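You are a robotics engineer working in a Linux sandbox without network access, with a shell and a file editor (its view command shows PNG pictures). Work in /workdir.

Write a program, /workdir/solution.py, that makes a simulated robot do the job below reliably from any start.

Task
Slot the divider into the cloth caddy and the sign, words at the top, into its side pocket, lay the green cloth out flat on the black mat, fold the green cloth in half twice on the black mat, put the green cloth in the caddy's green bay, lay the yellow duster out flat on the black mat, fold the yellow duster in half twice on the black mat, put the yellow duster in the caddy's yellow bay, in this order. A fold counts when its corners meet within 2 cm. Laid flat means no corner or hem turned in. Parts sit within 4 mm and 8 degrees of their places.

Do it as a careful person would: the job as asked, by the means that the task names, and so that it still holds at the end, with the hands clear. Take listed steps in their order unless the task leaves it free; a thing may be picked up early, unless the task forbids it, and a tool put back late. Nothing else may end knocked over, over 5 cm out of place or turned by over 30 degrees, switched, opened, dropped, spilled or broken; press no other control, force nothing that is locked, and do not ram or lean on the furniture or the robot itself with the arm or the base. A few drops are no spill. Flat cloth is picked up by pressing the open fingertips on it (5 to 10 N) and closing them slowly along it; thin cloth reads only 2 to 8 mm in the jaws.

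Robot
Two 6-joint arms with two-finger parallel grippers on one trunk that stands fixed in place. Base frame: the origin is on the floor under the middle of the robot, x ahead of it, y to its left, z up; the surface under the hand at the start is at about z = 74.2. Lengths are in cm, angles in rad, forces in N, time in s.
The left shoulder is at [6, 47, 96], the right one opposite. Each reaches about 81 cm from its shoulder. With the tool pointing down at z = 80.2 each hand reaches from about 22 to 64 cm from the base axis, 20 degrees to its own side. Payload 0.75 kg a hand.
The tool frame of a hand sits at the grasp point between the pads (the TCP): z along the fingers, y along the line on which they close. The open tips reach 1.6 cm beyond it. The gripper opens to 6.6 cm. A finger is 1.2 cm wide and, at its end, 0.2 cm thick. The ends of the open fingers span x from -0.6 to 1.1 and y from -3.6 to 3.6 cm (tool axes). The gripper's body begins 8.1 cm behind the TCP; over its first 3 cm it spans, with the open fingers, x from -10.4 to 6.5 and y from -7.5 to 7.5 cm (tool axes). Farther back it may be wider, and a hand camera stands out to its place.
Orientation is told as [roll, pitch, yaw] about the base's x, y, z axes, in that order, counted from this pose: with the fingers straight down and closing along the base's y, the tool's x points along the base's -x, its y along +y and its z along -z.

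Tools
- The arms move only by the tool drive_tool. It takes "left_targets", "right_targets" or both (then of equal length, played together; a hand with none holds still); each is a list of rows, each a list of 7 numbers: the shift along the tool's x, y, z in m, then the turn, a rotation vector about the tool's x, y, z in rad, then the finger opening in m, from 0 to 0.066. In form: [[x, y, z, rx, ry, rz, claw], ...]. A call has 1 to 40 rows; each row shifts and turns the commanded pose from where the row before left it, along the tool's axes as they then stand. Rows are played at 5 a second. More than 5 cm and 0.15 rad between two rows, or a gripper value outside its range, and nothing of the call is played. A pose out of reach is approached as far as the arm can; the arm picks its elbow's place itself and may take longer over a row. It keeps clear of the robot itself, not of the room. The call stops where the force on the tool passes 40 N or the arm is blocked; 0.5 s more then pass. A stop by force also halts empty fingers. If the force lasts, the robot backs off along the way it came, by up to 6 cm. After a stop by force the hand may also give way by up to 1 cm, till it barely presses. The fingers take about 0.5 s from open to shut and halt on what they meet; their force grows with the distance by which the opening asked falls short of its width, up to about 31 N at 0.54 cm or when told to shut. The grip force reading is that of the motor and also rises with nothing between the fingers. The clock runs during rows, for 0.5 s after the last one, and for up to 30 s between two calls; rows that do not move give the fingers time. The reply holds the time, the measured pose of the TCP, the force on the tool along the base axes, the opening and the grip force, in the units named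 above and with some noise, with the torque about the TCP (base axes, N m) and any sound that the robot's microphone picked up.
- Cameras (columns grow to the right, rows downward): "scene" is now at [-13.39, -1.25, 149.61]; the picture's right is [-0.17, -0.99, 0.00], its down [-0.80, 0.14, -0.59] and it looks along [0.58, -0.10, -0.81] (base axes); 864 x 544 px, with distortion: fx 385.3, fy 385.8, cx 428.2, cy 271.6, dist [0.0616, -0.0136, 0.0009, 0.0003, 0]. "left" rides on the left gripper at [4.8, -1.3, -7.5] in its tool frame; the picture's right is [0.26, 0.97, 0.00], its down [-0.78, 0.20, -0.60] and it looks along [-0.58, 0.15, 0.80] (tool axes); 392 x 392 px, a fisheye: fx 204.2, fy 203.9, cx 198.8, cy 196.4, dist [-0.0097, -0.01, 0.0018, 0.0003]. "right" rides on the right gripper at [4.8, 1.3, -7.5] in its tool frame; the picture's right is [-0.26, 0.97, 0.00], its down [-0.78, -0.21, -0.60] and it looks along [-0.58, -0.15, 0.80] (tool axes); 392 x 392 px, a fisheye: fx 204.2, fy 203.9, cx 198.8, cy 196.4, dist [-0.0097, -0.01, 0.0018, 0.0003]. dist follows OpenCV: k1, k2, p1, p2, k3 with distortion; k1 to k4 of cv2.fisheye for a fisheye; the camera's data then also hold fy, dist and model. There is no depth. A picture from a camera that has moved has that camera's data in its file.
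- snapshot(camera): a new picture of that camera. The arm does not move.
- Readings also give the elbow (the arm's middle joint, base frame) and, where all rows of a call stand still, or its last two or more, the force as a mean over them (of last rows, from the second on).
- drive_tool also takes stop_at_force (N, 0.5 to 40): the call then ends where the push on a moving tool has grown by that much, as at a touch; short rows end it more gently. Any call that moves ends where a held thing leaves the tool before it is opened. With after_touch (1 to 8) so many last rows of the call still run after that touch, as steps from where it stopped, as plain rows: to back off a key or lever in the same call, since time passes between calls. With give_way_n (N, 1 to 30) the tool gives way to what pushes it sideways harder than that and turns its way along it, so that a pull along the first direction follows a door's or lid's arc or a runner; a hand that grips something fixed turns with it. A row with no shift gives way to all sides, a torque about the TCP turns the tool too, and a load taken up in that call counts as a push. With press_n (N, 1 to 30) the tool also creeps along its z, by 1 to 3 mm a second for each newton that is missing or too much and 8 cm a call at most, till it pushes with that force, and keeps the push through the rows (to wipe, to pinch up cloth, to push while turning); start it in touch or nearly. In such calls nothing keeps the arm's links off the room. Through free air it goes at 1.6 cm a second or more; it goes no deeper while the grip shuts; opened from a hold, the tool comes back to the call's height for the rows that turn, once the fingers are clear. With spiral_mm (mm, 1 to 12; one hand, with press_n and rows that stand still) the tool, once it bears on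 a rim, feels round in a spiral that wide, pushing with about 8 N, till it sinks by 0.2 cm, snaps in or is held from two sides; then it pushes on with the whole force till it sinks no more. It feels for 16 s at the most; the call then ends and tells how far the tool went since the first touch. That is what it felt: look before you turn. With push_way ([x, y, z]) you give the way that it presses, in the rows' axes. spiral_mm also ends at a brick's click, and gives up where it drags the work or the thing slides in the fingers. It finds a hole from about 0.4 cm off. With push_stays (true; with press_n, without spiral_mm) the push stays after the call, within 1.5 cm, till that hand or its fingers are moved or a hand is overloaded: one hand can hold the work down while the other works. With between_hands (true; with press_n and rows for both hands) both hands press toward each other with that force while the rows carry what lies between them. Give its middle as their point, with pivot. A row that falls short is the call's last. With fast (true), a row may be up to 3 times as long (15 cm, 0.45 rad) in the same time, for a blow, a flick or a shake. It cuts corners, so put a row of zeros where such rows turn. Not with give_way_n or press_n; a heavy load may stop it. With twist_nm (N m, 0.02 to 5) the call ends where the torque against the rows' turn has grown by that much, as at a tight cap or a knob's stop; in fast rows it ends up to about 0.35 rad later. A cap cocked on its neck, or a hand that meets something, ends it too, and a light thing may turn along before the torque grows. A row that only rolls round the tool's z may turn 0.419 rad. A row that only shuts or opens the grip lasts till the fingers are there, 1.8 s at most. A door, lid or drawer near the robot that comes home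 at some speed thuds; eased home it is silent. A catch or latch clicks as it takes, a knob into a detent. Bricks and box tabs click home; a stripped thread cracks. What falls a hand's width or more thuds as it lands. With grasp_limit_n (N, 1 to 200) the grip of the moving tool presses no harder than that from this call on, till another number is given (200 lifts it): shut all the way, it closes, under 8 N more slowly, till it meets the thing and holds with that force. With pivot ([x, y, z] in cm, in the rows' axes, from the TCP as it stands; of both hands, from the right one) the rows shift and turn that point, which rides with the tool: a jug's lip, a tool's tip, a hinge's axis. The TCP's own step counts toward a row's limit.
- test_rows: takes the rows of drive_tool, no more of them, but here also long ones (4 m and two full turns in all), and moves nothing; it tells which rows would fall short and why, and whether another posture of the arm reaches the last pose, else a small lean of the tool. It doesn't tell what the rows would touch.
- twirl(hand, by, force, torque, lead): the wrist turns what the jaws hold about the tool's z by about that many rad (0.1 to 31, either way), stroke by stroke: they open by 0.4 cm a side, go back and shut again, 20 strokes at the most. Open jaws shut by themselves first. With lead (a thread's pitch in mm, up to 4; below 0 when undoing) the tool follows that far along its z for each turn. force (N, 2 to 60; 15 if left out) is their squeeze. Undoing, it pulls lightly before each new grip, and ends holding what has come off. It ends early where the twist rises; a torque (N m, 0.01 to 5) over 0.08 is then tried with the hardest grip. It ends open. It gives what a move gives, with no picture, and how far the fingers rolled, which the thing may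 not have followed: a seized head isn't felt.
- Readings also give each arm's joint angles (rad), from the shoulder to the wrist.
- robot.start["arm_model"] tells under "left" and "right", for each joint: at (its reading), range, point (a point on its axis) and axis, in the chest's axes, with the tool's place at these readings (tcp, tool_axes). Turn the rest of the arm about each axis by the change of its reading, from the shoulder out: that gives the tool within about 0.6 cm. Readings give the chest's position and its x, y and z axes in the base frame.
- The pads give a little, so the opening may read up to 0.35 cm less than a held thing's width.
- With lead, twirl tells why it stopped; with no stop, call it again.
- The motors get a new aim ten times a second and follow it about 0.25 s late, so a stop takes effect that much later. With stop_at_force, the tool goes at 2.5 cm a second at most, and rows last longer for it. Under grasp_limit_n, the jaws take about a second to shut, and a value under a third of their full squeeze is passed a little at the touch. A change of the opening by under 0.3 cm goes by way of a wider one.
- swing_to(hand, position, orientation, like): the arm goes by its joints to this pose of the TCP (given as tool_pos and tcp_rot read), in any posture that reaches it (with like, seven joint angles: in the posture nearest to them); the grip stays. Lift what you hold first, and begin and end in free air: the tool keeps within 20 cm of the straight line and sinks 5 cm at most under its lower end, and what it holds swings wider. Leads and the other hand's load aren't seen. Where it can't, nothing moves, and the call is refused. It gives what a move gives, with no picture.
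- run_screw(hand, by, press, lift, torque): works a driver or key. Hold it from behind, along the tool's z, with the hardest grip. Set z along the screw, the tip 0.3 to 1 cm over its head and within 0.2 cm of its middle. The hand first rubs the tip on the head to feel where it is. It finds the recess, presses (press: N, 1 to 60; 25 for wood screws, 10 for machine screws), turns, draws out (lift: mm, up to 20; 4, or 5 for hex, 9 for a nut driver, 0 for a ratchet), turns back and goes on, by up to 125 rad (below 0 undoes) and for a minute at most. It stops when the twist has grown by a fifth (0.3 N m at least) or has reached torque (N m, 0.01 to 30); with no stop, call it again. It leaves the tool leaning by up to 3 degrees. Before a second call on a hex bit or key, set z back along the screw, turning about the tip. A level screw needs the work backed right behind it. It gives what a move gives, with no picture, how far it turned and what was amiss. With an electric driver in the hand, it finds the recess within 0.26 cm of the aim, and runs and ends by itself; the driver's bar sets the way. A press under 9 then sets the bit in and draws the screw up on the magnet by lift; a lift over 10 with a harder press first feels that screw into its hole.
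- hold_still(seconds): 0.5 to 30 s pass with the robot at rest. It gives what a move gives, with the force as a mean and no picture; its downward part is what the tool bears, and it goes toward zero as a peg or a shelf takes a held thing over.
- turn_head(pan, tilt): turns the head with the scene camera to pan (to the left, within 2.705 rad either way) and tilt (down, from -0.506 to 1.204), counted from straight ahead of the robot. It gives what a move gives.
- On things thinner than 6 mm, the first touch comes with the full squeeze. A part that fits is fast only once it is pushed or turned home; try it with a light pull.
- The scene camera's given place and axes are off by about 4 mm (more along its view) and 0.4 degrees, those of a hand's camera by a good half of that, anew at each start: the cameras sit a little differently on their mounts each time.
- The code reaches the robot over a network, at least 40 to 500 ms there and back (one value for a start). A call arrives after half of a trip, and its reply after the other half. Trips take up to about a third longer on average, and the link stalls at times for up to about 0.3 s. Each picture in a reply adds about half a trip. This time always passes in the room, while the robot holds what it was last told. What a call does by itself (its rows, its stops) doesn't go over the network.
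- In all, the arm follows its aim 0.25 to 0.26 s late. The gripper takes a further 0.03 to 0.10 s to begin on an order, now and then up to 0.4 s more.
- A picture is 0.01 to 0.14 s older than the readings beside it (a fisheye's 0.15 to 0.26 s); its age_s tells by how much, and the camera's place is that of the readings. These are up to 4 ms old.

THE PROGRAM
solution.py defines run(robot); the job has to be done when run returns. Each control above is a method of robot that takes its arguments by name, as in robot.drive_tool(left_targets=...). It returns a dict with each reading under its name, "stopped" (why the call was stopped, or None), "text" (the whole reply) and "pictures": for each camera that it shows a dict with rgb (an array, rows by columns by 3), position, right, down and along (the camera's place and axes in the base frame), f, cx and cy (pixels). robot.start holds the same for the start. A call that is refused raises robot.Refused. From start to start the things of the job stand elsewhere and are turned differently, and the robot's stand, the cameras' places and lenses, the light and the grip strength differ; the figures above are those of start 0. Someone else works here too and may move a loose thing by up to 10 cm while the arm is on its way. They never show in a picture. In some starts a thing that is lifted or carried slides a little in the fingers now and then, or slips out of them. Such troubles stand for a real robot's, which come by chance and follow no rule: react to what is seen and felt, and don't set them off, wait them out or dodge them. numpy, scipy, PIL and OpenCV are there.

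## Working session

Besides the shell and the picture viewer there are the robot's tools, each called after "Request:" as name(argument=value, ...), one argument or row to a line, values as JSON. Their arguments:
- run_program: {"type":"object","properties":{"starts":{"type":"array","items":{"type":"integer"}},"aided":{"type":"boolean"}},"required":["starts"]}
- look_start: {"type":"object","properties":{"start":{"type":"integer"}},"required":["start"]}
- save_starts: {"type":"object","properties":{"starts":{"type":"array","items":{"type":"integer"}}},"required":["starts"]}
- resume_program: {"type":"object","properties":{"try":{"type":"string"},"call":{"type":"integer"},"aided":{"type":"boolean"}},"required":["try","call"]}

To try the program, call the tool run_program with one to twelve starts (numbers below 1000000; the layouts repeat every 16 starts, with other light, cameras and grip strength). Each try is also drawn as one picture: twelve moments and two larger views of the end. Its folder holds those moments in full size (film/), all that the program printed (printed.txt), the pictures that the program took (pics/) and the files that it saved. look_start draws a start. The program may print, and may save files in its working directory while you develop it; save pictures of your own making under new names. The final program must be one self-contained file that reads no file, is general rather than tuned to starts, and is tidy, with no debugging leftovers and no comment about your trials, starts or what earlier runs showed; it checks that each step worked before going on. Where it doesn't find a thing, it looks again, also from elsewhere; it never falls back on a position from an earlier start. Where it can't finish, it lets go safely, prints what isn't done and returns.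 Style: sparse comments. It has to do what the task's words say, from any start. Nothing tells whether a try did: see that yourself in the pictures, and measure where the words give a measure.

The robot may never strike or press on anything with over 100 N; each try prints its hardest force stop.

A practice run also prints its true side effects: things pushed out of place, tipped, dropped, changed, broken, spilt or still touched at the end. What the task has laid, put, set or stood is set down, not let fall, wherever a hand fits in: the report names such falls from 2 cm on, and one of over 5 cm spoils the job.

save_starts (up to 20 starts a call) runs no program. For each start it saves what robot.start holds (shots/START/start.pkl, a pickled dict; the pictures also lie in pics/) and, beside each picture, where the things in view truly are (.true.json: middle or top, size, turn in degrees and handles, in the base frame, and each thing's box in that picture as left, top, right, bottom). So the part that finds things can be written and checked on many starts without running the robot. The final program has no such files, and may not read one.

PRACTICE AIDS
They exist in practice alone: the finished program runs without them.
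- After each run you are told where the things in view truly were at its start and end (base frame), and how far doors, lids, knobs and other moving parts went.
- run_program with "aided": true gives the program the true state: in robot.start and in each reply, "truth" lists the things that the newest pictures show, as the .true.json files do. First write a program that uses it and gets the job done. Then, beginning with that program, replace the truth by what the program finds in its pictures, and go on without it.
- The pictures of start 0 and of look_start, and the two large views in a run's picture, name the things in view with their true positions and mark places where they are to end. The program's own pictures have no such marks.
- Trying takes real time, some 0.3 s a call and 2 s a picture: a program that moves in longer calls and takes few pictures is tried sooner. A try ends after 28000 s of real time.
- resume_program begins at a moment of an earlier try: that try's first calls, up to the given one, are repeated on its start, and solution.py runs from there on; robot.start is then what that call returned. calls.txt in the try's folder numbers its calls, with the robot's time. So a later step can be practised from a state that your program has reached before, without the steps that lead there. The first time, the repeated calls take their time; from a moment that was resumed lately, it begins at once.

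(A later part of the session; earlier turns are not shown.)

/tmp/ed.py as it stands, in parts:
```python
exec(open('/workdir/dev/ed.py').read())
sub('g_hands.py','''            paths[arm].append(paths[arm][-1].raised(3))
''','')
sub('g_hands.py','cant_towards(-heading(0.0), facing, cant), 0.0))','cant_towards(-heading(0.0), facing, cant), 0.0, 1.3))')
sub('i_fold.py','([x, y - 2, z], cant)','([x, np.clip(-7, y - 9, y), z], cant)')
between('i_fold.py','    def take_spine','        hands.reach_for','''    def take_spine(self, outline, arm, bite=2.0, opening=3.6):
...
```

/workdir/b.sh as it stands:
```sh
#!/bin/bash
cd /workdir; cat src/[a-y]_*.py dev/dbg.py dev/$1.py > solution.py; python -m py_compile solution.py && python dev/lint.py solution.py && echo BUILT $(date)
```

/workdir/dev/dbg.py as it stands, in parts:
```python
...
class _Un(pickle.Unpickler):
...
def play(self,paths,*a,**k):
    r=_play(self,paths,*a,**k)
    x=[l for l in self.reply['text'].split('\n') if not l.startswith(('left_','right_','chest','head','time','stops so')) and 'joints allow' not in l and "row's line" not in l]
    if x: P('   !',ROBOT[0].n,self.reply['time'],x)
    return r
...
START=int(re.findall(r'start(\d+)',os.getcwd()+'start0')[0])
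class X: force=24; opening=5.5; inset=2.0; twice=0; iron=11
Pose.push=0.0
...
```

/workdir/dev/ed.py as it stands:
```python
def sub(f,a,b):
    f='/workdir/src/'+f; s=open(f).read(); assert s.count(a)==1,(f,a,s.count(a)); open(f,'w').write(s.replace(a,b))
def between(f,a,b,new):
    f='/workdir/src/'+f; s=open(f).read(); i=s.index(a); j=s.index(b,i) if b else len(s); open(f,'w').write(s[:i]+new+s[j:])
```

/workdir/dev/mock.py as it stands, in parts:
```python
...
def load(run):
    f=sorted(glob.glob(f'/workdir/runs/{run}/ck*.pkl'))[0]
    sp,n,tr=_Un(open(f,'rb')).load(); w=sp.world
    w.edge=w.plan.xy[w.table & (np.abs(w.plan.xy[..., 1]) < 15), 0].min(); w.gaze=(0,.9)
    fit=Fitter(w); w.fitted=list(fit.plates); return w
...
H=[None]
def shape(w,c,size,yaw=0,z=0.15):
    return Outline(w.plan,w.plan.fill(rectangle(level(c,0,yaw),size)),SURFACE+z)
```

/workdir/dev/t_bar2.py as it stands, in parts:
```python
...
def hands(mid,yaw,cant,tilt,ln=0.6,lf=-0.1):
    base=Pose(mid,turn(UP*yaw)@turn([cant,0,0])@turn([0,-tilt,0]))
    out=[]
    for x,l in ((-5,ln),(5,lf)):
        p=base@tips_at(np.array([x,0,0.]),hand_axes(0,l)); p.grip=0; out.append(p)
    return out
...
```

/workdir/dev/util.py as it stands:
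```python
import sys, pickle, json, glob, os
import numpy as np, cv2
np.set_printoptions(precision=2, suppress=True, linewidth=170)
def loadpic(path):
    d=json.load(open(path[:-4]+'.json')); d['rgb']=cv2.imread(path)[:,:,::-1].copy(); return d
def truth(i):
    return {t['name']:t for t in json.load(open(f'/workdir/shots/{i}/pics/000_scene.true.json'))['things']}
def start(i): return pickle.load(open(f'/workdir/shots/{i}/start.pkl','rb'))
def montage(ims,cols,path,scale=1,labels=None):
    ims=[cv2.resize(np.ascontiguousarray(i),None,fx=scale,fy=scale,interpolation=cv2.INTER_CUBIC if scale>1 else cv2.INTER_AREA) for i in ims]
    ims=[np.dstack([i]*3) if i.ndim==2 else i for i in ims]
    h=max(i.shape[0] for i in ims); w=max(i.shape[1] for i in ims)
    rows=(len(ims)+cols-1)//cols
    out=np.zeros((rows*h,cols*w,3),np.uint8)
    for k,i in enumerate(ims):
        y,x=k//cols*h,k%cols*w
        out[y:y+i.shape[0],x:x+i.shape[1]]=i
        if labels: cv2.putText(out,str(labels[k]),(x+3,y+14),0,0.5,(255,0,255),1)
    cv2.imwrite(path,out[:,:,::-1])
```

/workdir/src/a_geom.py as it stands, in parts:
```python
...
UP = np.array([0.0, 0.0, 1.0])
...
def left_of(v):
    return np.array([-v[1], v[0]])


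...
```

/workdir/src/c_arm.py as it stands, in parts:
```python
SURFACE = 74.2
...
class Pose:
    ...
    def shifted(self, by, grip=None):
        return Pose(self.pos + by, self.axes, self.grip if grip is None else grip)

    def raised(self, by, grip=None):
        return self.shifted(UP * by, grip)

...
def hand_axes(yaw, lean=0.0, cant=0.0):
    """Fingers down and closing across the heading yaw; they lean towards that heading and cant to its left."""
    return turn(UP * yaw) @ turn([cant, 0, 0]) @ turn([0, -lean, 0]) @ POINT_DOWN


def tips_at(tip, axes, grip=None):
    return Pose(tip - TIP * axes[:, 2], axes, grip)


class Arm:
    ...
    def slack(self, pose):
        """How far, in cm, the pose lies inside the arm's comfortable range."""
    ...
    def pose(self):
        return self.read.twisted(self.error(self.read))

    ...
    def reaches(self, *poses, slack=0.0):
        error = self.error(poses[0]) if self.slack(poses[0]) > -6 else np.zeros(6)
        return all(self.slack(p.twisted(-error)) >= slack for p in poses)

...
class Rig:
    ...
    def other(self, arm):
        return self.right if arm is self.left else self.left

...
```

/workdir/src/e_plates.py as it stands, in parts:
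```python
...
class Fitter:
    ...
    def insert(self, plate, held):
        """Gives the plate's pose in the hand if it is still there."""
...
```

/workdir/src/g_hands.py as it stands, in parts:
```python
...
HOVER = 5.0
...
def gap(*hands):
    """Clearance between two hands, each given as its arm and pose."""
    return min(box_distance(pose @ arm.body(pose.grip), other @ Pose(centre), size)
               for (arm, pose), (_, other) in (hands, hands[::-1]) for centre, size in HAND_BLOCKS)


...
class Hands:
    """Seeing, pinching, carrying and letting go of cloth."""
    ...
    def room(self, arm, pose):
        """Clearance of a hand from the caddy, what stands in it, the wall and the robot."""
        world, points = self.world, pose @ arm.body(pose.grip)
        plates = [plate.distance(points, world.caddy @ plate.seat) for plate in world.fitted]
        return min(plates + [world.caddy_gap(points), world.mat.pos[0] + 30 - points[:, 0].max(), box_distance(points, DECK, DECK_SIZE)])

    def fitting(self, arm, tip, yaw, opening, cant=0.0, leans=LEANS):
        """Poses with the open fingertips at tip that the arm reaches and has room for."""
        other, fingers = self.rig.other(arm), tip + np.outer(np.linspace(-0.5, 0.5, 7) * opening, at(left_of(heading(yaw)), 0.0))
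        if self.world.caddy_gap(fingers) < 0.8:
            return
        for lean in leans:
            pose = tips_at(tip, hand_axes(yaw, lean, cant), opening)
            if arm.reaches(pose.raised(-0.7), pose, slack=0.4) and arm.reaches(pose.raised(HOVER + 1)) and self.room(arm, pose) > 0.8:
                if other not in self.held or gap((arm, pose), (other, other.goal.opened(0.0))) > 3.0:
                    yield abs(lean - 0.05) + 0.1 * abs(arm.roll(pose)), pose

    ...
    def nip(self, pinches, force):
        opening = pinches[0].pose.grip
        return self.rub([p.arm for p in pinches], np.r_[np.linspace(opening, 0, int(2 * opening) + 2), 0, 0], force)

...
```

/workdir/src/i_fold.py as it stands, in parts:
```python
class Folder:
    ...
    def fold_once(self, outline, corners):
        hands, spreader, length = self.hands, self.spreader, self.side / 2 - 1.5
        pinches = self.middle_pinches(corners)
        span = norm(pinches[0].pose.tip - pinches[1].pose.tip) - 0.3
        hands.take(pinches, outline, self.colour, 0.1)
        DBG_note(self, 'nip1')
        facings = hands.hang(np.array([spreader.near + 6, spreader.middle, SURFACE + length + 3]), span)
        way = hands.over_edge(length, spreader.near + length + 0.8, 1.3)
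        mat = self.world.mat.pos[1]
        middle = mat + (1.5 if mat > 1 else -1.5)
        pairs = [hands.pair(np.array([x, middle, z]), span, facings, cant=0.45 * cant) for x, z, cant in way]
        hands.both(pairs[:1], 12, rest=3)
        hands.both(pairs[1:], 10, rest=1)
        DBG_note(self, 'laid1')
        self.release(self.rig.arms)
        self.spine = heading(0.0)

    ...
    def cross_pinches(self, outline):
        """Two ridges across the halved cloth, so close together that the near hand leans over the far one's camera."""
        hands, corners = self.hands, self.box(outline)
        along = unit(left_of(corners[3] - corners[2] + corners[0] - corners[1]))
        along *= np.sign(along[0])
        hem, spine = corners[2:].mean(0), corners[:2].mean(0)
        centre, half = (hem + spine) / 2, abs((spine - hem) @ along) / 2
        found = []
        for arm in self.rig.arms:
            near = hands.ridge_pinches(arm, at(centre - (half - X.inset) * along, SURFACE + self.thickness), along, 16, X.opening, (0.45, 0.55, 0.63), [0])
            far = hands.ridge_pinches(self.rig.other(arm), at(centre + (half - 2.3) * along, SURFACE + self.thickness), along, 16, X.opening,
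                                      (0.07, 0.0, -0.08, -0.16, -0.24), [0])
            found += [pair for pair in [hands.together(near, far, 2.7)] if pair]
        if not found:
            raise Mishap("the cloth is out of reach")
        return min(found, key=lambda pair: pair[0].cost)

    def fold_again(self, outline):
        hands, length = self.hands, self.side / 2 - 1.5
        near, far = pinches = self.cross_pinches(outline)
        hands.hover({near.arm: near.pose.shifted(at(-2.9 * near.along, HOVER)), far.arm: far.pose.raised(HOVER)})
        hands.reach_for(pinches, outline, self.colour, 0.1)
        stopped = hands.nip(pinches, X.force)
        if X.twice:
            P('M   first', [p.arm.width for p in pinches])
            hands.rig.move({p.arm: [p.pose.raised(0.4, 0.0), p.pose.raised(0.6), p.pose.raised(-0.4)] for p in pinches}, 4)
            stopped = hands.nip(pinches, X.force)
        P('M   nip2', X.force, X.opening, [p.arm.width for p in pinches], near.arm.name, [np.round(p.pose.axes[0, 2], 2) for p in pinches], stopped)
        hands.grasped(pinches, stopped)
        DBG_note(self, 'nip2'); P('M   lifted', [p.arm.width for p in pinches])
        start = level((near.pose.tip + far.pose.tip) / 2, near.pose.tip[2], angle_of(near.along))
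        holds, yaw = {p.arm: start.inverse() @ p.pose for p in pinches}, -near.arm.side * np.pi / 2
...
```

View /workdir/v/a.png

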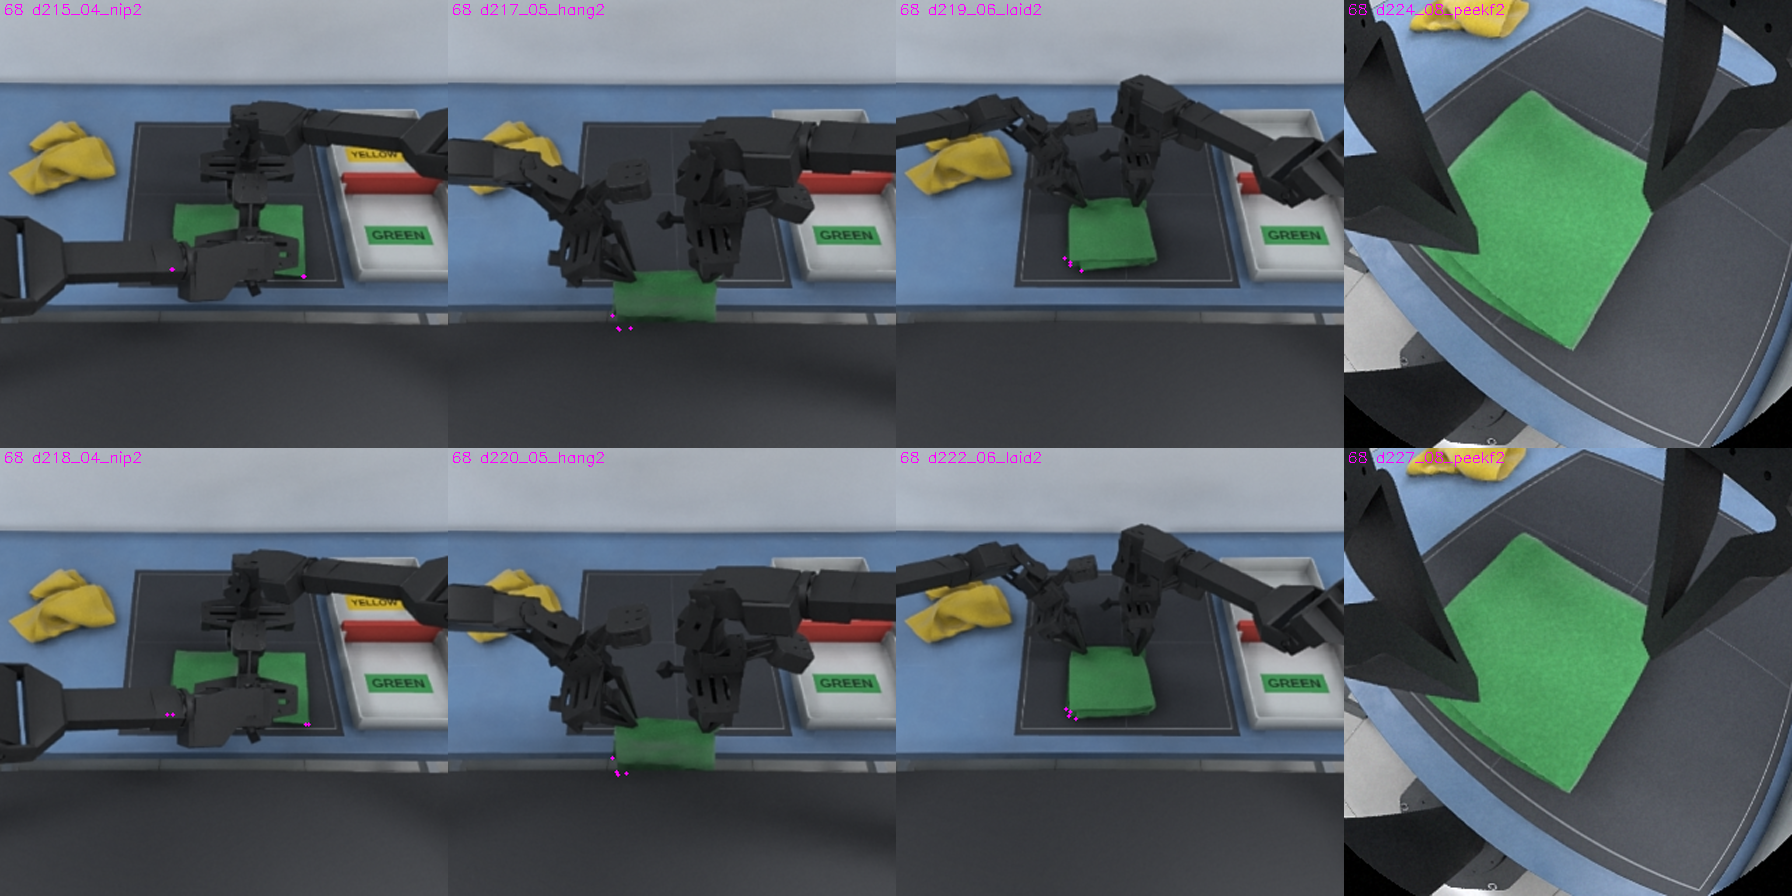

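```bash
cd /workdir; python - <<'E'
import sys; sys.path.insert(0,'dev')
from ed import *
sub('i_fold.py','''        centre, half = (hem + spine) / 2, abs((spine - hem) @ along) / 2
        found = []
        for arm in self.rig.arms:
''','''        half, found = abs((spine - hem) @ along) / 2, []
        for arm in self.rig.arms:
            centre = (hem + spine) / 2 - arm.side * X.bias * left_of(along)
''')
sub('i_fold.py','''        stopped = hands.nip(pinches, X.force)
        if X.twice:''','''        if X.limit: self.rig.play({p.arm: [p.arm.aim.shifted(UP*0.01)] for p in pinches}, grasp_limit_n=X.limit)
        stopped = hands.nip(pinches, X.force)
        if X.twice:''')
sub('g_hands.py','int(2 * opening) + 2)','X.rows or int(2 * opening) + 2)')
s=open('dev/dbg.py').read()
s=s.replace("twice=0;","twice=0; bias=0.0; limit=0; rows=0;")
open('dev/dbg.py','w').write(s)
E
printf '036_start68 200 opening=5.5 bias=0.7\n036_start68 200 opening=5.5 bias=0.7 limit=5\n036_start68 200 opening=6.4 bias=0.7 inset=1.2\n036_start68 200 opening=4.4 bias=0.7 inset=3.0\n' > dev/queue.txt; ./b.sh p_r
cat > dev/q.sh <<'E'
cd /workdir; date; for r in $(ls runs | tail -$1); do echo == $r; grep '^M \|Error\|^   !\|locate' runs/$r/log.txt | sed 's/  */ /g'| cut -c1-200; grep -h 'hang2\|laid2' runs/$r/rec.jsonl | cut -c1-230; done; python dev/m.py $(ls runs | tail -$1 | paste -sd,) "${2:-d*peek*.png}" ${3:-4} ${4:-1.2}
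E
```

```text
BUILT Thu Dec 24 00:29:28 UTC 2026
```

Request:
resume_program(
  try="036_start68",
  call=200,
  aided=true,
)

```text
start 68: the program ran to its end; ended at 327 s after 1 calls; force stops 0; side effects: none; picture: runs/041_start68/film.png
truly, at the start (base frame, cm): red divider middle [50.3, -5.5, 76.7], turned -102.0 degrees; white sign middle [47.7, -19.6, 77.7], turned -121.0 degrees; green cloth middle [38.2, 26.6, 76.8], its own corners [[44.0, 34.7, 75.1], [35.5, 30.0, 74.3], [30.8, 21.4, 74.3], [45.0, 33.8, 75.9]], 20% lying open; black mat top [47.7, -6.5, 74.2], turned -90.0 degrees; caddy's green bay top [38.4, -36.0, 74.4], turned -90.0 degrees; yellow duster middle [56.7, 24.0, 75.5], its own corners [[58.2, 31.0, 74.1], [60.7, 19.9, 74.1], [59.5, 19.0, 77.2], [52.8, 35.1, 74.2]], 31% lying open; caddy's yellow bay top [57.6, -36.0, 74.4], turned -90.0 degrees; cloth caddy middle [48.0, -37.0, 76.0], turned -90.0 degrees
truly, at the end (base frame, cm): red divider middle [48.1, -36.1, 76.9], turned -90.0 degrees; white sign middle [48.0, -46.5, 77.9], turned -180.0 degrees; green cloth middle [37.6, -8.2, 74.8], its own corners [[31.1, -21.9, 75.1], [32.0, 5.5, 75.2], [32.3, 5.8, 74.5], [31.3, -21.8, 74.5]], 51% lying open; black mat top [47.7, -6.5, 74.2], turned -90.0 degrees; caddy's green bay top [38.4, -36.1, 74.4], turned -90.0 degrees; yellow duster middle [56.7, 24.0, 75.5], its own corners [[58.2, 31.0, 74.1], [60.7, 19.9, 74.1], [59.5, 19.0, 77.2], [52.8, 35.1, 74.2]], 31% lying open; caddy's yellow bay top [57.6, -36.1, 74.4], turned -90.0 degrees; cloth caddy middle [48.0, -37.1, 76.0], turned -90.0 degrees
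CRASH
```

Request:
resume_program(
  try="036_start68",
  call=200,
  aided=true,
)

```text
start 68: the program ran to its end; ended at 327 s after 1 calls; force stops 0; side effects: none; picture: runs/042_start68/film.png
truly, at the start (base frame, cm): red divider middle [50.3, -5.5, 76.7], turned -102.0 degrees; white sign middle [47.7, -19.6, 77.7], turned -121.0 degrees; green cloth middle [38.2, 26.6, 76.8], its own corners [[44.0, 34.7, 75.1], [35.5, 30.0, 74.3], [30.8, 21.4, 74.3], [45.0, 33.8, 75.9]], 20% lying open; black mat top [47.7, -6.5, 74.2], turned -90.0 degrees; caddy's green bay top [38.4, -36.0, 74.4], turned -90.0 degrees; yellow duster middle [56.7, 24.0, 75.5], its own corners [[58.2, 31.0, 74.1], [60.7, 19.9, 74.1], [59.5, 19.0, 77.2], [52.8, 35.1, 74.2]], 31% lying open; caddy's yellow bay top [57.6, -36.0, 74.4], turned -90.0 degrees; cloth caddy middle [48.0, -37.0, 76.0], turned -90.0 degrees
truly, at the end (base frame, cm): red divider middle [48.1, -36.1, 76.9], turned -90.0 degrees; white sign middle [48.0, -46.5, 77.9], turned -180.0 degrees; green cloth middle [37.6, -8.2, 74.8], its own corners [[31.1, -21.9, 75.1], [32.0, 5.5, 75.2], [32.3, 5.8, 74.5], [31.3, -21.8, 74.5]], 51% lying open; black mat top [47.7, -6.5, 74.2], turned -90.0 degrees; caddy's green bay top [38.4, -36.1, 74.4], turned -90.0 degrees; yellow duster middle [56.7, 24.0, 75.5], its own corners [[58.2, 31.0, 74.1], [60.7, 19.9, 74.1], [59.5, 19.0, 77.2], [52.8, 35.1, 74.2]], 31% lying open; caddy's yellow bay top [57.6, -36.1, 74.4], turned -90.0 degrees; cloth caddy middle [48.0, -37.1, 76.0], turned -90.0 degrees
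CRASH
```

Request:
resume_program(
  try="036_start68",
  call=200,
  aided=true,
)

```text
start 68: the program ran to its end; ended at 327 s after 1 calls; force stops 0; side effects: none; picture: runs/043_start68/film.png
truly, at the start (base frame, cm): red divider middle [50.3, -5.5, 76.7], turned -102.0 degrees; white sign middle [47.7, -19.6, 77.7], turned -121.0 degrees; green cloth middle [38.2, 26.6, 76.8], its own corners [[44.0, 34.7, 75.1], [35.5, 30.0, 74.3], [30.8, 21.4, 74.3], [45.0, 33.8, 75.9]], 20% lying open; black mat top [47.7, -6.5, 74.2], turned -90.0 degrees; caddy's green bay top [38.4, -36.0, 74.4], turned -90.0 degrees; yellow duster middle [56.7, 24.0, 75.5], its own corners [[58.2, 31.0, 74.1], [60.7, 19.9, 74.1], [59.5, 19.0, 77.2], [52.8, 35.1, 74.2]], 31% lying open; caddy's yellow bay top [57.6, -36.0, 74.4], turned -90.0 degrees; cloth caddy middle [48.0, -37.0, 76.0], turned -90.0 degrees
truly, at the end (base frame, cm): red divider middle [48.1, -36.1, 76.9], turned -90.0 degrees; white sign middle [48.0, -46.5, 77.9], turned -180.0 degrees; green cloth middle [37.6, -8.2, 74.8], its own corners [[31.1, -21.9, 75.1], [32.0, 5.5, 75.2], [32.3, 5.8, 74.5], [31.3, -21.8, 74.5]], 51% lying open; black mat top [47.7, -6.5, 74.2], turned -90.0 degrees; caddy's green bay top [38.4, -36.1, 74.4], turned -90.0 degrees; yellow duster middle [56.7, 24.0, 75.5], its own corners [[58.2, 31.0, 74.1], [60.7, 19.9, 74.1], [59.5, 19.0, 77.2], [52.8, 35.1, 74.2]], 31% lying open; caddy's yellow bay top [57.6, -36.1, 74.4], turned -90.0 degrees; cloth caddy middle [48.0, -37.1, 76.0], turned -90.0 degrees
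CRASH
```

Request:
resume_program(
  try="036_start68",
  call=200,
  aided=true,
)

```text
start 68: the program ran to its end; ended at 327 s after 1 calls; force stops 0; side effects: none; picture: runs/044_start68/film.png
truly, at the start (base frame, cm): red divider middle [50.3, -5.5, 76.7], turned -102.0 degrees; white sign middle [47.7, -19.6, 77.7], turned -121.0 degrees; green cloth middle [38.2, 26.6, 76.8], its own corners [[44.0, 34.7, 75.1], [35.5, 30.0, 74.3], [30.8, 21.4, 74.3], [45.0, 33.8, 75.9]], 20% lying open; black mat top [47.7, -6.5, 74.2], turned -90.0 degrees; caddy's green bay top [38.4, -36.0, 74.4], turned -90.0 degrees; yellow duster middle [56.7, 24.0, 75.5], its own corners [[58.2, 31.0, 74.1], [60.7, 19.9, 74.1], [59.5, 19.0, 77.2], [52.8, 35.1, 74.2]], 31% lying open; caddy's yellow bay top [57.6, -36.0, 74.4], turned -90.0 degrees; cloth caddy middle [48.0, -37.0, 76.0], turned -90.0 degrees
truly, at the end (base frame, cm): red divider middle [48.1, -36.1, 76.9], turned -90.0 degrees; white sign middle [48.0, -46.5, 77.9], turned -180.0 degrees; green cloth middle [37.6, -8.2, 74.8], its own corners [[31.1, -21.9, 75.1], [32.0, 5.5, 75.2], [32.3, 5.8, 74.5], [31.3, -21.8, 74.5]], 51% lying open; black mat top [47.7, -6.5, 74.2], turned -90.0 degrees; caddy's green bay top [38.4, -36.1, 74.4], turned -90.0 degrees; yellow duster middle [56.7, 24.0, 75.5], its own corners [[58.2, 31.0, 74.1], [60.7, 19.9, 74.1], [59.5, 19.0, 77.2], [52.8, 35.1, 74.2]], 31% lying open; caddy's yellow bay top [57.6, -36.1, 74.4], turned -90.0 degrees; cloth caddy middle [48.0, -37.1, 76.0], turned -90.0 degrees
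CRASH
```

```bash
cd /workdir; bash dev/q.sh 4
```

```text
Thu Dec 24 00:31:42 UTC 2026
== 041_start68
M VARIANT 036_start68 200 opening=5.5 bias=0.7
M g f1 201 t326 WORST 0.8 [-0.3 -0.3 0.7] [-0.2 -0.1 0.6] box [15.2 28.1] at [-16. -1.6]
== 042_start68
M VARIANT 036_start68 200 opening=5.5 bias=0.7 limit=5
M g f1 201 t326 WORST 0.8 [-0.3 -0.3 0.7] [-0.2 -0.1 0.6] box [15.2 28.1] at [-16. -1.6]
== 043_start68
M VARIANT 036_start68 200 opening=6.4 bias=0.7 inset=1.2
M g f1 201 t326 WORST 0.8 [-0.3 -0.3 0.7] [-0.2 -0.1 0.6] box [15.2 28.1] at [-16. -1.6]
== 044_start68
M VARIANT 036_start68 200 opening=4.4 bias=0.7 inset=3.0
M g f1 201 t326 WORST 0.8 [-0.3 -0.3 0.7] [-0.2 -0.1 0.6] box [15.2 28.1] at [-16. -1.6]Traceback (most recent call last):
  File "/workdir/dev/m.py", line 12, in <module>
    montage(ims,cols,'/workdir/v/a.png',scale,[(f.split('/')[3][9:]+' ' if ',' in run or '*' in run else '')+os.path.basename(f)[:-4] for f in fs]); print(len(fs))
    ~~~~~~~^^^^^^^^^^^^^^^^^^^^^^^^^^^^^^^^^^^^^^^^^^^^^^^^^^^^^^^^^^^^^^^^^^^^^^^^^^^^^^^^^^^^^^^^^^^^^^^^^^^^^^^^^^^^^^^^^^^^^^^^^^^^^^^^^^^^^^^^
  File "<string>", line 12, in montage
ValueError: max() iterable argument is empty
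```

View /workdir/v/a.png

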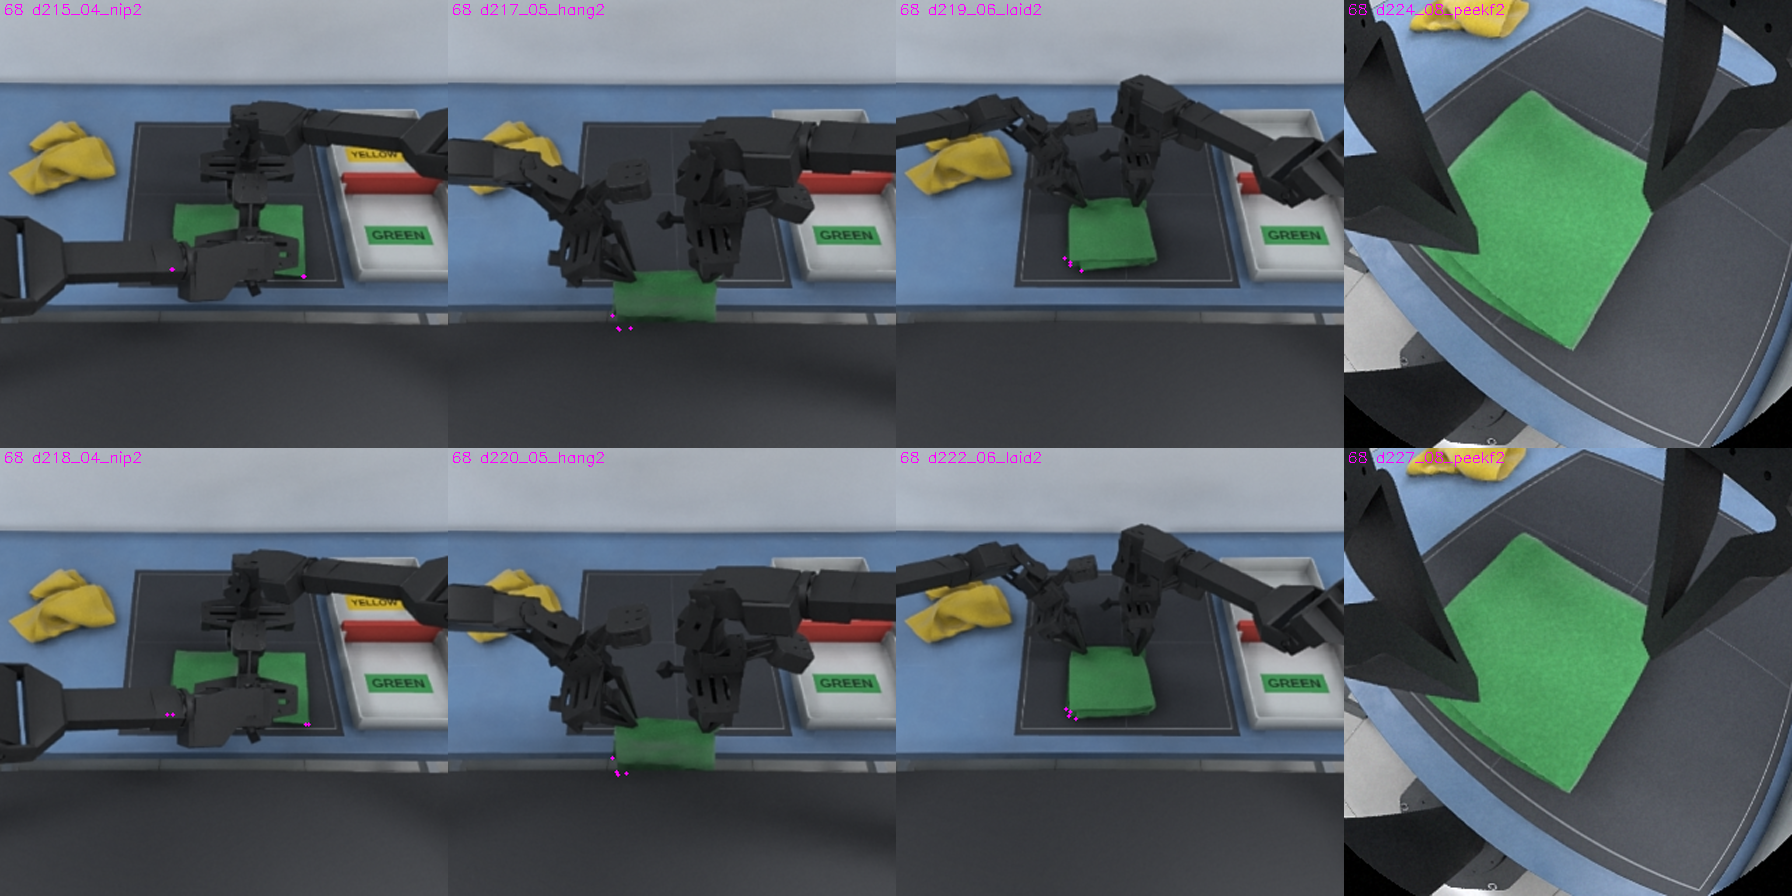

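```bash
cd /workdir; tail -12 runs/044_start68/log.txt; cat dev/t_bar2.py
```

```text
    try: fn(ROBOT[0])
         ~~^^^^^^^^^^
  File "solution.py", line 2050, in run
    f.fold_again(o)
    ~~~~~~~~~~~~^^^
  File "solution.py", line 1816, in fold_again
    near, far = pinches = self.cross_pinches(outline)
                          ~~~~~~~~~~~~~~~~~~^^^^^^^^^
  File "solution.py", line 1811, in cross_pinches
    raise Mishap("the cloth is out of reach")
<run_path>.Mishap: the cloth is out of reach

exec(open('/workdir/dev/mock.py').read())
w=load('025_start48'); h=H[0]=Hands(w); L,R=w.rig.arms
def hands(mid,yaw,cant,tilt,ln=0.6,lf=-0.1):
    base=Pose(mid,turn(UP*yaw)@turn([cant,0,0])@turn([0,-tilt,0]))
    out=[]
    for x,l in ((-5,ln),(5,lf)):
        p=base@tips_at(np.array([x,0,0.]),hand_axes(0,l)); p.grip=0; out.append(p)
    return out
for y in (-8,-5,-2,1):
  for cant in (-0.45,-0.25,0):
    r=[]
    for x,z in ((21,15.5),(21,6.5),(28.5,4),(42,2.5),(46,1.5)):
        a,b=hands(np.array([x,y,SURFACE+z]),-np.pi/2,cant,0)
        r.append('%5.1f %5.1f roll %.2f rm %.1f|'%(L.slack(a),R.slack(b),R.roll(b),min(h.room(L,a),h.room(R,b))))
    print(y,cant,np.round(b.axes[:,2],2),*r)
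```

```bash
cd /workdir; cat dev/mock.py; cat > dev/t_bar3.py <<'E'
exec(open('/workdir/dev/mock.py').read())
w=load('025_start48'); h=H[0]=Hands(w); L,R=w.rig.arms
print(w.mat.pos,w.caddy.pos)
for y in (-10,-8,-6,-4,-2,0,2,4,6):
  for x in (33,35):
    out=[]
    for arm in (L,R):
        o=w.rig.other(arm)
        n=[(l,round(arm.slack(p),1),round(h.room(arm,p),1)) for l in (0.45,0.55,0.63) for p in [tips_at(np.array([x,y,SURFACE]),hand_axes(0,l),5.5)]]
        f=[(l,round(o.slack(p),1)) for l in (0.07,0,-0.08,-0.16,-0.24) for p in [tips_at(np.array([x+10,y,SURFACE]),hand_axes(0,l),5.5)]]
        out.append(f'{arm.name[0]} near {[a[1] for a in n]} far {[a[1] for a in f]}')
    print(x,y,*out)
for d in (9,10,11):
  for lf in (0.07,0,-0.08,-0.16,-0.24):
    print(d,lf,[round(gap((L,tips_at(np.array([33,0,SURFACE]),hand_axes(0,l),5.5)),(R,tips_at(np.array([33+d,0,SURFACE]),hand_axes(0,lf),5.5))),1) for l in (0.25,0.35,0.45,0.55,0.63)],
      'flipped near',[round(gap((L,tips_at(np.array([33,0,SURFACE]),hand_axes(np.pi,-l),5.5)),(R,tips_at(np.array([33+d,0,SURFACE]),hand_axes(0,lf),5.5))),1) for l in (0.25,0.35,0.45,0.55,0.63)])
E
python dev/t_bar3.py
```

```text
exec(open('/workdir/dev/util.py').read())
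src=''.join(open(f).read() for f in sorted(glob.glob('/workdir/src/[a-y]_*.py')))
os.makedirs('/tmp/mock',exist_ok=True); os.chdir('/tmp/mock')
exec(src+open('/workdir/dev/dbg.py').read())
def P(*a): print(*a)
class FR: n=0; time=0; truth={}
ROBOT[0]=FR
for k in ('DBG_look','DBG_note','DBG_shot','DBG_aim','DBG_hand','measure'): globals()[k]=lambda *a,**k:None
def load(run):
    f=sorted(glob.glob(f'/workdir/runs/{run}/ck*.pkl'))[0]
    sp,n,tr=_Un(open(f,'rb')).load(); w=sp.world
    w.edge=w.plan.xy[w.table & (np.abs(w.plan.xy[..., 1]) < 15), 0].min(); w.gaze=(0,.9)
    fit=Fitter(w); w.fitted=list(fit.plates); return w
def fake_play(self,paths,**k):
    h=H[0]; worst={}
    n=max(len(p) for p in paths.values())
    for i in range(n):
        for a,p in paths.items():
            a.aim=a.sent=a.read=p[min(i,len(p)-1)]; a.width=max(a.aim.grip,0.4)
            worst[a.name+' slack']=min(worst.get(a.name+' slack',99),a.slack(a.aim)); worst[a.name+' room']=min(worst.get(a.name+' room',99),h.room(a,a.goal.opened(a.aim.grip)))
            worst[a.name+' z']=min(worst.get(a.name+' z',99),(a.goal@a.body(a.aim.grip))[:,2].min()-SURFACE+1)
        worst['gap']=min(worst.get('gap',99),gap(*((a,a.goal.opened(a.aim.grip)) for a in self.arms))-1.5)
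    bad={k:round(v,1) for k,v in worst.items() if v<0.3}
    if bad: print('   BAD',n,bad,[a.goal.tip for a in paths],[s.function for s in __import__('inspect').stack()[2:5]])
    FR.time+=n*.2+.5
Rig.play=fake_play
Hands.locate=lambda *a:np.zeros(6)
H=[None]
def shape(w,c,size,yaw=0,z=0.15):
    return Outline(w.plan,w.plan.fill(rectangle(level(c,0,yaw),size)),SURFACE+z)
[48.32 -5.3  74.2 ] [ 48.62 -34.75  74.2 ]
33 -10 l near [-0.7, -0.4, -0.4] far [4.3, 3.9, 3.4, 2.8, 2.1] r near [4.2, 3.0, 2.0] far [-7.2, -8.0, -8.9, -9.9, -10.9]
35 -10 l near [-1.7, -1.0, -0.9] far [3.8, 3.4, 2.8, 2.1, 1.3] r near [4.3, 3.1, 2.0] far [-8.2, -9.1, -10.1, -11.1, -12.1]
33 -8 l near [0.8, 0.9, 0.9] far [3.8, 3.4, 2.8, 2.2, 1.4] r near [4.5, 3.4, 2.4] far [-5.5, -6.3, -7.3, -8.3, -9.3]
35 -8 l near [0.4, 0.6, 0.6] far [3.2, 2.7, 2.1, 1.3, 0.3] r near [4.5, 3.4, 2.5] far [-6.6, -7.4, -8.5, -9.5, -10.5]
33 -6 l near [1.9, 1.9, 1.9] far [3.1, 2.7, 2.1, 1.4, 0.4] r near [4.7, 3.7, 2.8] far [-3.8, -4.7, -5.7, -6.7, -7.7]
35 -6 l near [1.6, 1.6, 1.6] far [2.5, 2.0, 1.3, 0.3, -1.2] r near [4.7, 3.7, 2.8] far [-4.9, -5.8, -6.9, -7.9, -9.0]
33 -4 l near [2.8, 2.8, 2.7] far [2.4, 1.9, 1.2, 0.3, -1.1] r near [4.8, 3.9, 3.1] far [-2.3, -3.0, -4.1, -5.1, -6.2]
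35 -4 l near [2.5, 2.5, 2.5] far [1.7, 1.1, 0.2, -1.5, -2.4] r near [4.9, 4.0, 3.2] far [-3.3, -4.2, -5.3, -6.4, -7.5]
33 -2 l near [3.5, 3.5, 3.4] far [1.6, 1.0, 0.0, -1.8, -2.4] r near [4.8, 4.2, 3.4] far [-1.8, -2.3, -2.5, -3.6, -4.7]
35 -2 l near [3.3, 3.3, 3.2] far [0.7, -0.1, -2.3, -2.4, -3.1] r near [4.5, 4.2, 3.5] far [-2.3, -2.7, -3.7, -4.8, -6.0]
33 0 l near [4.2, 4.1, 3.7] far [0.5, -0.5, -2.3, -2.4, -3.2] r near [4.2, 4.1, 3.7] far [0.5, -0.4, -2.3, -2.4, -3.1]
35 0 l near [3.9, 3.9, 3.7] far [-0.9, -2.3, -2.3, -3.4, -4.5] r near [3.9, 3.9, 3.7] far [-0.9, -2.3, -2.3, -3.4, -4.5]
33 2 l near [4.8, 4.2, 3.4] far [-1.8, -2.3, -2.5, -3.6, -4.7] r near [3.5, 3.5, 3.4] far [1.6, 1.0, 0.0, -1.8, -2.4]
35 2 l near [4.6, 4.2, 3.5] far [-2.3, -2.7, -3.7, -4.9, -6.0] r near [3.2, 3.2, 3.2] far [0.7, -0.1, -2.3, -2.4, -3.1]
33 4 l near [4.8, 3.9, 3.1] far [-2.3, -3.0, -4.1, -5.1, -6.2] r near [2.8, 2.8, 2.7] far [2.4, 1.9, 1.2, 0.3, -1.1]
35 4 l near [4.9, 4.0, 3.2] far [-3.3, -4.2, -5.3, -6.4, -7.5] r near [2.5, 2.5, 2.4] far [1.7, 1.1, 0.2, -1.5, -2.4]
33 6 l near [4.7, 3.7, 2.8] far [-3.8, -4.7, -5.7, -6.7, -7.7] r near [1.9, 1.9, 1.9] far [3.1, 2.7, 2.1, 1.4, 0.4]
35 6 l near [4.7, 3.7, 2.8] far [-5.0, -5.8, -6.9, -7.9, -9.0] r near [1.6, 1.6, 1.6] far [2.5, 2.0, 1.3, 0.3, -1.2]
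9 0.07 [-2.2, -0.8, -0.3, 1.1, 2.1] flipped near [-0.7, -0.9, -0.3, 0.4, 1.2]
9 0 [-1.7, -0.8, 0.3, 1.6, 2.6] flipped near [-1.2, -0.9, 0.1, 1.1, 2.0]
9 -0.08 [-1.2, -0.1, 1.1, 2.0, 2.7] flipped near [-1.0, -0.1, 0.9, 1.9, 2.8]
9 -0.16 [-0.5, 0.3, 1.2, 2.1, 2.9] flipped near [-0.4, 0.6, 1.6, 2.7, 3.5]
9 -0.24 [-0.5, 0.3, 1.3, 2.3, 3.2] flipped near [0.3, 1.3, 2.3, 3.3, 4.2]
10 0.07 [-1.4, -0.5, 0.5, 1.9, 3.0] flipped near [-1.1, -0.4, 0.4, 1.4, 2.2]
10 0 [-1.1, -0.1, 1.2, 2.4, 3.1] flipped near [-0.8, 0.1, 1.1, 2.1, 3.0]
10 -0.08 [-0.4, 0.7, 1.6, 2.5, 3.3] flipped near [-0.1, 0.9, 1.9, 2.9, 3.8]
10 -0.16 [-0.2, 0.7, 1.6, 2.6, 3.5] flipped near [0.6, 1.6, 2.6, 3.7, 4.5]
10 -0.24 [-0.3, 0.7, 1.7, 2.9, 4.0] flipped near [1.3, 2.3, 3.3, 4.3, 5.1]
11 0.07 [-1.0, -0.0, 1.3, 2.8, 3.7] flipped near [-0.5, 0.4, 1.4, 2.4, 3.2]
11 0 [-0.4, 0.9, 2.1, 3.0, 3.7] flipped near [0.2, 1.1, 2.1, 3.1, 4.0]
11 -0.08 [0.2, 1.1, 2.0, 3.0, 3.9] flipped near [0.9, 1.9, 2.9, 3.9, 4.8]
11 -0.16 [0.1, 1.0, 2.0, 3.2, 4.2] flipped near [1.6, 2.6, 3.6, 4.6, 5.5]
11 -0.24 [-0.0, 1.0, 2.4, 3.7, 4.9] flipped near [2.3, 3.3, 4.3, 5.3, 6.1]
```

```bash
cd /workdir; python - <<'E'
import sys; sys.path.insert(0,'dev')
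from ed import *
sub('g_hands.py','pose, slack=0.4) and arm.reaches(pose.raised(HOVER + 1))','pose, slack=X.slack) and arm.reaches(pose.raised(HOVER + 1), slack=X.slack - 0.4)')
sub('i_fold.py','middle = mat + (1.5 if mat > 1 else -1.5)','middle = np.clip(4.5 * np.sign(mat), mat - 3, mat + 3)')
s=open('dev/dbg.py').read()
s=s.replace("twice=0;","twice=0; slack=0.4;")
open('dev/dbg.py','w').write(s)
E
cat > dev/t_q.py <<'E'
exec(open('/workdir/dev/mock.py').read())
f,n,tr=_Un(open('/workdir/runs/041_start68/ck201.pkl','rb')).load(); H[0]=h=f.hands
o=shape(f.world,(38.7,-7.9),(14.6,28)); X.slack=-0.5
for X.opening,X.bias,X.inset in ((5.5,.7,2),(6.4,.7,1.2),(4.4,.7,3)):
    try: print([(p.arm.name,p.pose.tip,p.pose.axes[0,2]) for p in f.cross_pinches(o)])
    except Mishap as m: print(m)
E
python dev/t_q.py
printf '036_start68 200 slack=-0.5 opening=5.5 bias=0.7\n036_start68 200 slack=-0.5 opening=5.5 bias=0.7 limit=5\n036_start68 200 slack=-0.5 opening=6.4 bias=0.7 inset=1.2\n' > dev/queue.txt; ./b.sh p_r
```

```text
[('left', array([33.5, -8.7, 74.5]), 0.5891447579422695), ('right', array([43.7, -8.7, 74.5]), 0.06994284733753277)]
[('left', array([32.7, -8.7, 74.5]), 0.5226872289306592), ('right', array([43.7, -8.7, 74.5]), 0.06994284733753277)]
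[('left', array([34.5, -8.7, 74.5]), 0.5891447579422695), ('right', array([43.7, -8.7, 74.5]), -0.0799146939691727)]
BUILT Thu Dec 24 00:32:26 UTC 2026
```

Request:
resume_program(
  try="036_start68",
  call=200,
  aided=true,
)

```text
start 68: the program ran to its end; ended at 368 s after 22 calls; force stops 0; side effects: none; picture: runs/045_start68/film.png
truly, at the start (base frame, cm): red divider middle [50.3, -5.5, 76.7], turned -102.0 degrees; white sign middle [47.7, -19.6, 77.7], turned -121.0 degrees; green cloth middle [38.2, 26.6, 76.8], its own corners [[44.0, 34.7, 75.1], [35.5, 30.0, 74.3], [30.8, 21.4, 74.3], [45.0, 33.8, 75.9]], 20% lying open; black mat top [47.7, -6.5, 74.2], turned -90.0 degrees; caddy's green bay top [38.4, -36.0, 74.4], turned -90.0 degrees; yellow duster middle [56.7, 24.0, 75.5], its own corners [[58.2, 31.0, 74.1], [60.7, 19.9, 74.1], [59.5, 19.0, 77.2], [52.8, 35.1, 74.2]], 31% lying open; caddy's yellow bay top [57.6, -36.0, 74.4], turned -90.0 degrees; cloth caddy middle [48.0, -37.0, 76.0], turned -90.0 degrees
truly, at the end (base frame, cm): red divider middle [48.1, -36.1, 76.9], turned -90.0 degrees; white sign middle [48.0, -46.5, 77.9], turned -180.0 degrees; green cloth middle [37.8, -3.6, 75.4], its own corners [[31.9, 3.2, 76.0], [31.2, 2.5, 74.5], [29.5, 1.6, 75.4], [31.0, 2.6, 75.6]], 28% lying open; black mat top [47.7, -6.5, 74.2], turned -90.0 degrees; caddy's green bay top [38.4, -36.1, 74.4], turned -90.0 degrees; yellow duster middle [56.7, 24.0, 75.5], its own corners [[58.2, 31.0, 74.1], [60.7, 19.9, 74.1], [59.5, 19.0, 77.2], [52.8, 35.1, 74.2]], 31% lying open; caddy's yellow bay top [57.6, -36.1, 74.4], turned -90.0 degrees; cloth caddy middle [48.0, -37.1, 76.0], turned -90.0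 degrees
```

Request:
resume_program(
  try="036_start68",
  call=200,
  aided=true,
)

```text
start 68: the program ran to its end; ended at 346 s after 13 calls; force stops 0; side effects: none; picture: runs/046_start68/film.png
truly, at the start (base frame, cm): red divider middle [50.3, -5.5, 76.7], turned -102.0 degrees; white sign middle [47.7, -19.6, 77.7], turned -121.0 degrees; green cloth middle [38.2, 26.6, 76.8], its own corners [[44.0, 34.7, 75.1], [35.5, 30.0, 74.3], [30.8, 21.4, 74.3], [45.0, 33.8, 75.9]], 20% lying open; black mat top [47.7, -6.5, 74.2], turned -90.0 degrees; caddy's green bay top [38.4, -36.0, 74.4], turned -90.0 degrees; yellow duster middle [56.7, 24.0, 75.5], its own corners [[58.2, 31.0, 74.1], [60.7, 19.9, 74.1], [59.5, 19.0, 77.2], [52.8, 35.1, 74.2]], 31% lying open; caddy's yellow bay top [57.6, -36.0, 74.4], turned -90.0 degrees; cloth caddy middle [48.0, -37.0, 76.0], turned -90.0 degrees
truly, at the end (base frame, cm): red divider middle [48.1, -36.1, 76.9], turned -90.0 degrees; white sign middle [48.0, -46.5, 77.9], turned -180.0 degrees; green cloth middle [37.4, -8.2, 74.8], its own corners [[30.3, -21.2, 75.0], [31.8, 5.3, 75.2], [32.0, 5.6, 74.5], [30.5, -21.2, 74.5]], 50% lying open; black mat top [47.7, -6.5, 74.2], turned -90.0 degrees; caddy's green bay top [38.4, -36.1, 74.4], turned -90.0 degrees; yellow duster middle [56.7, 24.0, 75.5], its own corners [[58.2, 31.0, 74.1], [60.7, 19.9, 74.1], [59.5, 19.0, 77.2], [52.8, 35.1, 74.2]], 31% lying open; caddy's yellow bay top [57.6, -36.1, 74.4], turned -90.0 degrees; cloth caddy middle [48.0, -37.1, 76.0], turned -90.0 degrees
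CRASH
```

Request:
resume_program(
  try="036_start68",
  call=200,
  aided=true,
)

```text
start 68: the program ran to its end; ended at 367 s after 22 calls; force stops 0; side effects: none; picture: runs/047_start68/film.png
truly, at the start (base frame, cm): red divider middle [50.3, -5.5, 76.7], turned -102.0 degrees; white sign middle [47.7, -19.6, 77.7], turned -121.0 degrees; green cloth middle [38.2, 26.6, 76.8], its own corners [[44.0, 34.7, 75.1], [35.5, 30.0, 74.3], [30.8, 21.4, 74.3], [45.0, 33.8, 75.9]], 20% lying open; black mat top [47.7, -6.5, 74.2], turned -90.0 degrees; caddy's green bay top [38.4, -36.0, 74.4], turned -90.0 degrees; yellow duster middle [56.7, 24.0, 75.5], its own corners [[58.2, 31.0, 74.1], [60.7, 19.9, 74.1], [59.5, 19.0, 77.2], [52.8, 35.1, 74.2]], 31% lying open; caddy's yellow bay top [57.6, -36.0, 74.4], turned -90.0 degrees; cloth caddy middle [48.0, -37.0, 76.0], turned -90.0 degrees
truly, at the end (base frame, cm): red divider middle [48.1, -36.1, 76.9], turned -90.0 degrees; white sign middle [48.0, -46.5, 77.9], turned -180.0 degrees; green cloth middle [38.1, -3.8, 75.4], its own corners [[32.8, 3.1, 76.0], [31.5, 2.8, 74.5], [30.2, 2.3, 75.5], [32.4, 2.4, 75.7]], 27% lying open; black mat top [47.7, -6.5, 74.2], turned -90.0 degrees; caddy's green bay top [38.4, -36.1, 74.4], turned -90.0 degrees; yellow duster middle [56.7, 24.0, 75.5], its own corners [[58.2, 31.0, 74.1], [60.7, 19.9, 74.1], [59.5, 19.0, 77.2], [52.8, 35.1, 74.2]], 31% lying open; caddy's yellow bay top [57.6, -36.1, 74.4], turned -90.0 degrees; cloth caddy middle [48.0, -37.1, 76.0], turned -90.0 degrees
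```

```bash
cd /workdir; bash dev/q.sh 3
```

```text
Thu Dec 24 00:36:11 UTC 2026
== 045_start68
M VARIANT 036_start68 200 slack=-0.5 opening=5.5 bias=0.7
M g f1 201 t326 WORST 0.8 [-0.3 -0.3 0.7] [-0.2 -0.1 0.6] box [15.2 28.1] at [-16. -1.6]
 locate left [0.06 0.06] [-0.26 -0.02] 81 0.08 1454
 locate right [-0.48 -0.24] [0.04 0.01] 74 0.073 1139
M nip2 24 5.5 [1.15, 1.05] left [0.59, 0.07] None
M lifted [0.85, 0.9]
M hung [0.8, 0.8]
M g f2 220 t365 XY 2.9 3d 2.9 [-1.7 -0.9 0.9] [-0.2 0.1 1.1] [0.7 0.7 1.5] box [14.9 17. ] at [-16.8 9. ]
{"tag": "hang2", "n": 215, "t": 351.4, "colour": "g", "c": [[18.44, 4.43, 80.3], [20.54, 3.73, 77.8], [19.54, 2.93, 76.3], [19.54, 3.63, 78.6]], "tips": [[20.68, 0.45, 90.22], [20.77, -8.72, 89.69]], "w": [0.8, 0.8]}
{"tag": "laid2", "n": 217, "t": 356.0, "colour": "g", "c": [[32.94, 3.73, 76.0], [31.94, 3.03, 74.5], [30.24, 2.13, 75.4], [31.74, 3.13, 75.5]], "tips": [[43.23, 0.38, 76.33], [43.36, -8.5, 76.33]], "w": [0.8, 0.8]}
== 046_start68
M VARIANT 036_start68 200 slack=-0.5 opening=5.5 bias=0.7 limit=5
M g f1 201 t326 WORST 0.8 [-0.3 -0.3 0.7] [-0.2 -0.1 0.6] box [15.2 28.1] at [-16. -1.6]
 locate left [0.06 0.06] [-0.25 -0.04] 81 0.081 1454
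 locate right [-0.42 -0.3 ] [-0.01 0.07] 75 0.07 1119
M nip2 24 5.5 [5.15, 5.12] left [0.59, 0.07] None
 ! 213 346.3 ['stopped in row 2 (right hand): the held thing left the tool; the commanded pose is now the measured one']
== 047_start68
M VARIANT 036_start68 200 slack=-0.5 opening=6.4 bias=0.7 inset=1.2
M g f1 201 t326 WORST 0.8 [-0.3 -0.3 0.7] [-0.2 -0.1 0.6] box [15.2 28.1] at [-16. -1.6]
 locate left [ 0.06 -0.3 ] [-0.23 -0.07] 81 0.075 1522
 locate right [-0.48 -0.24] [-0. 0.04] 83 0.076 1101
M nip2 24 6.4 [0.9, 1.0] left [0.52, 0.0] None
M lifted [0.82, 0.9]
M hung [0.8, 0.85]
M g f2 220 t363 XY 2.7 3d 2.8 [-1.3 -0.5 1. ] [ 0.9 -0.4 1.2] [1.3 0.3 1.5] box [14.8 16.5] at [-16. 9.2]
{"tag": "hang2", "n": 215, "t": 350.4, "colour": "g", "c": [[18.04, 3.73, 81.0], [21.04, 3.83, 77.9], [20.24, 3.53, 76.9], [19.84, 2.83, 79.7]], "tips": [[20.53, 0.98, 90.14], [20.91, -9.18, 89.77]], "w": [0.8, 0.85]}
{"tag": "laid2", "n": 217, "t": 355.1, "colour": "g", "c": [[33.34, 3.53, 76.0], [32.04, 3.13, 74.5], [30.64, 2.73, 75.4], [32.94, 2.83, 75.7]], "tips": [[43.17, 0.88, 76.44], [43.36, -9.01, 76.19]], "w": [0.78, 0.85]}
2
```

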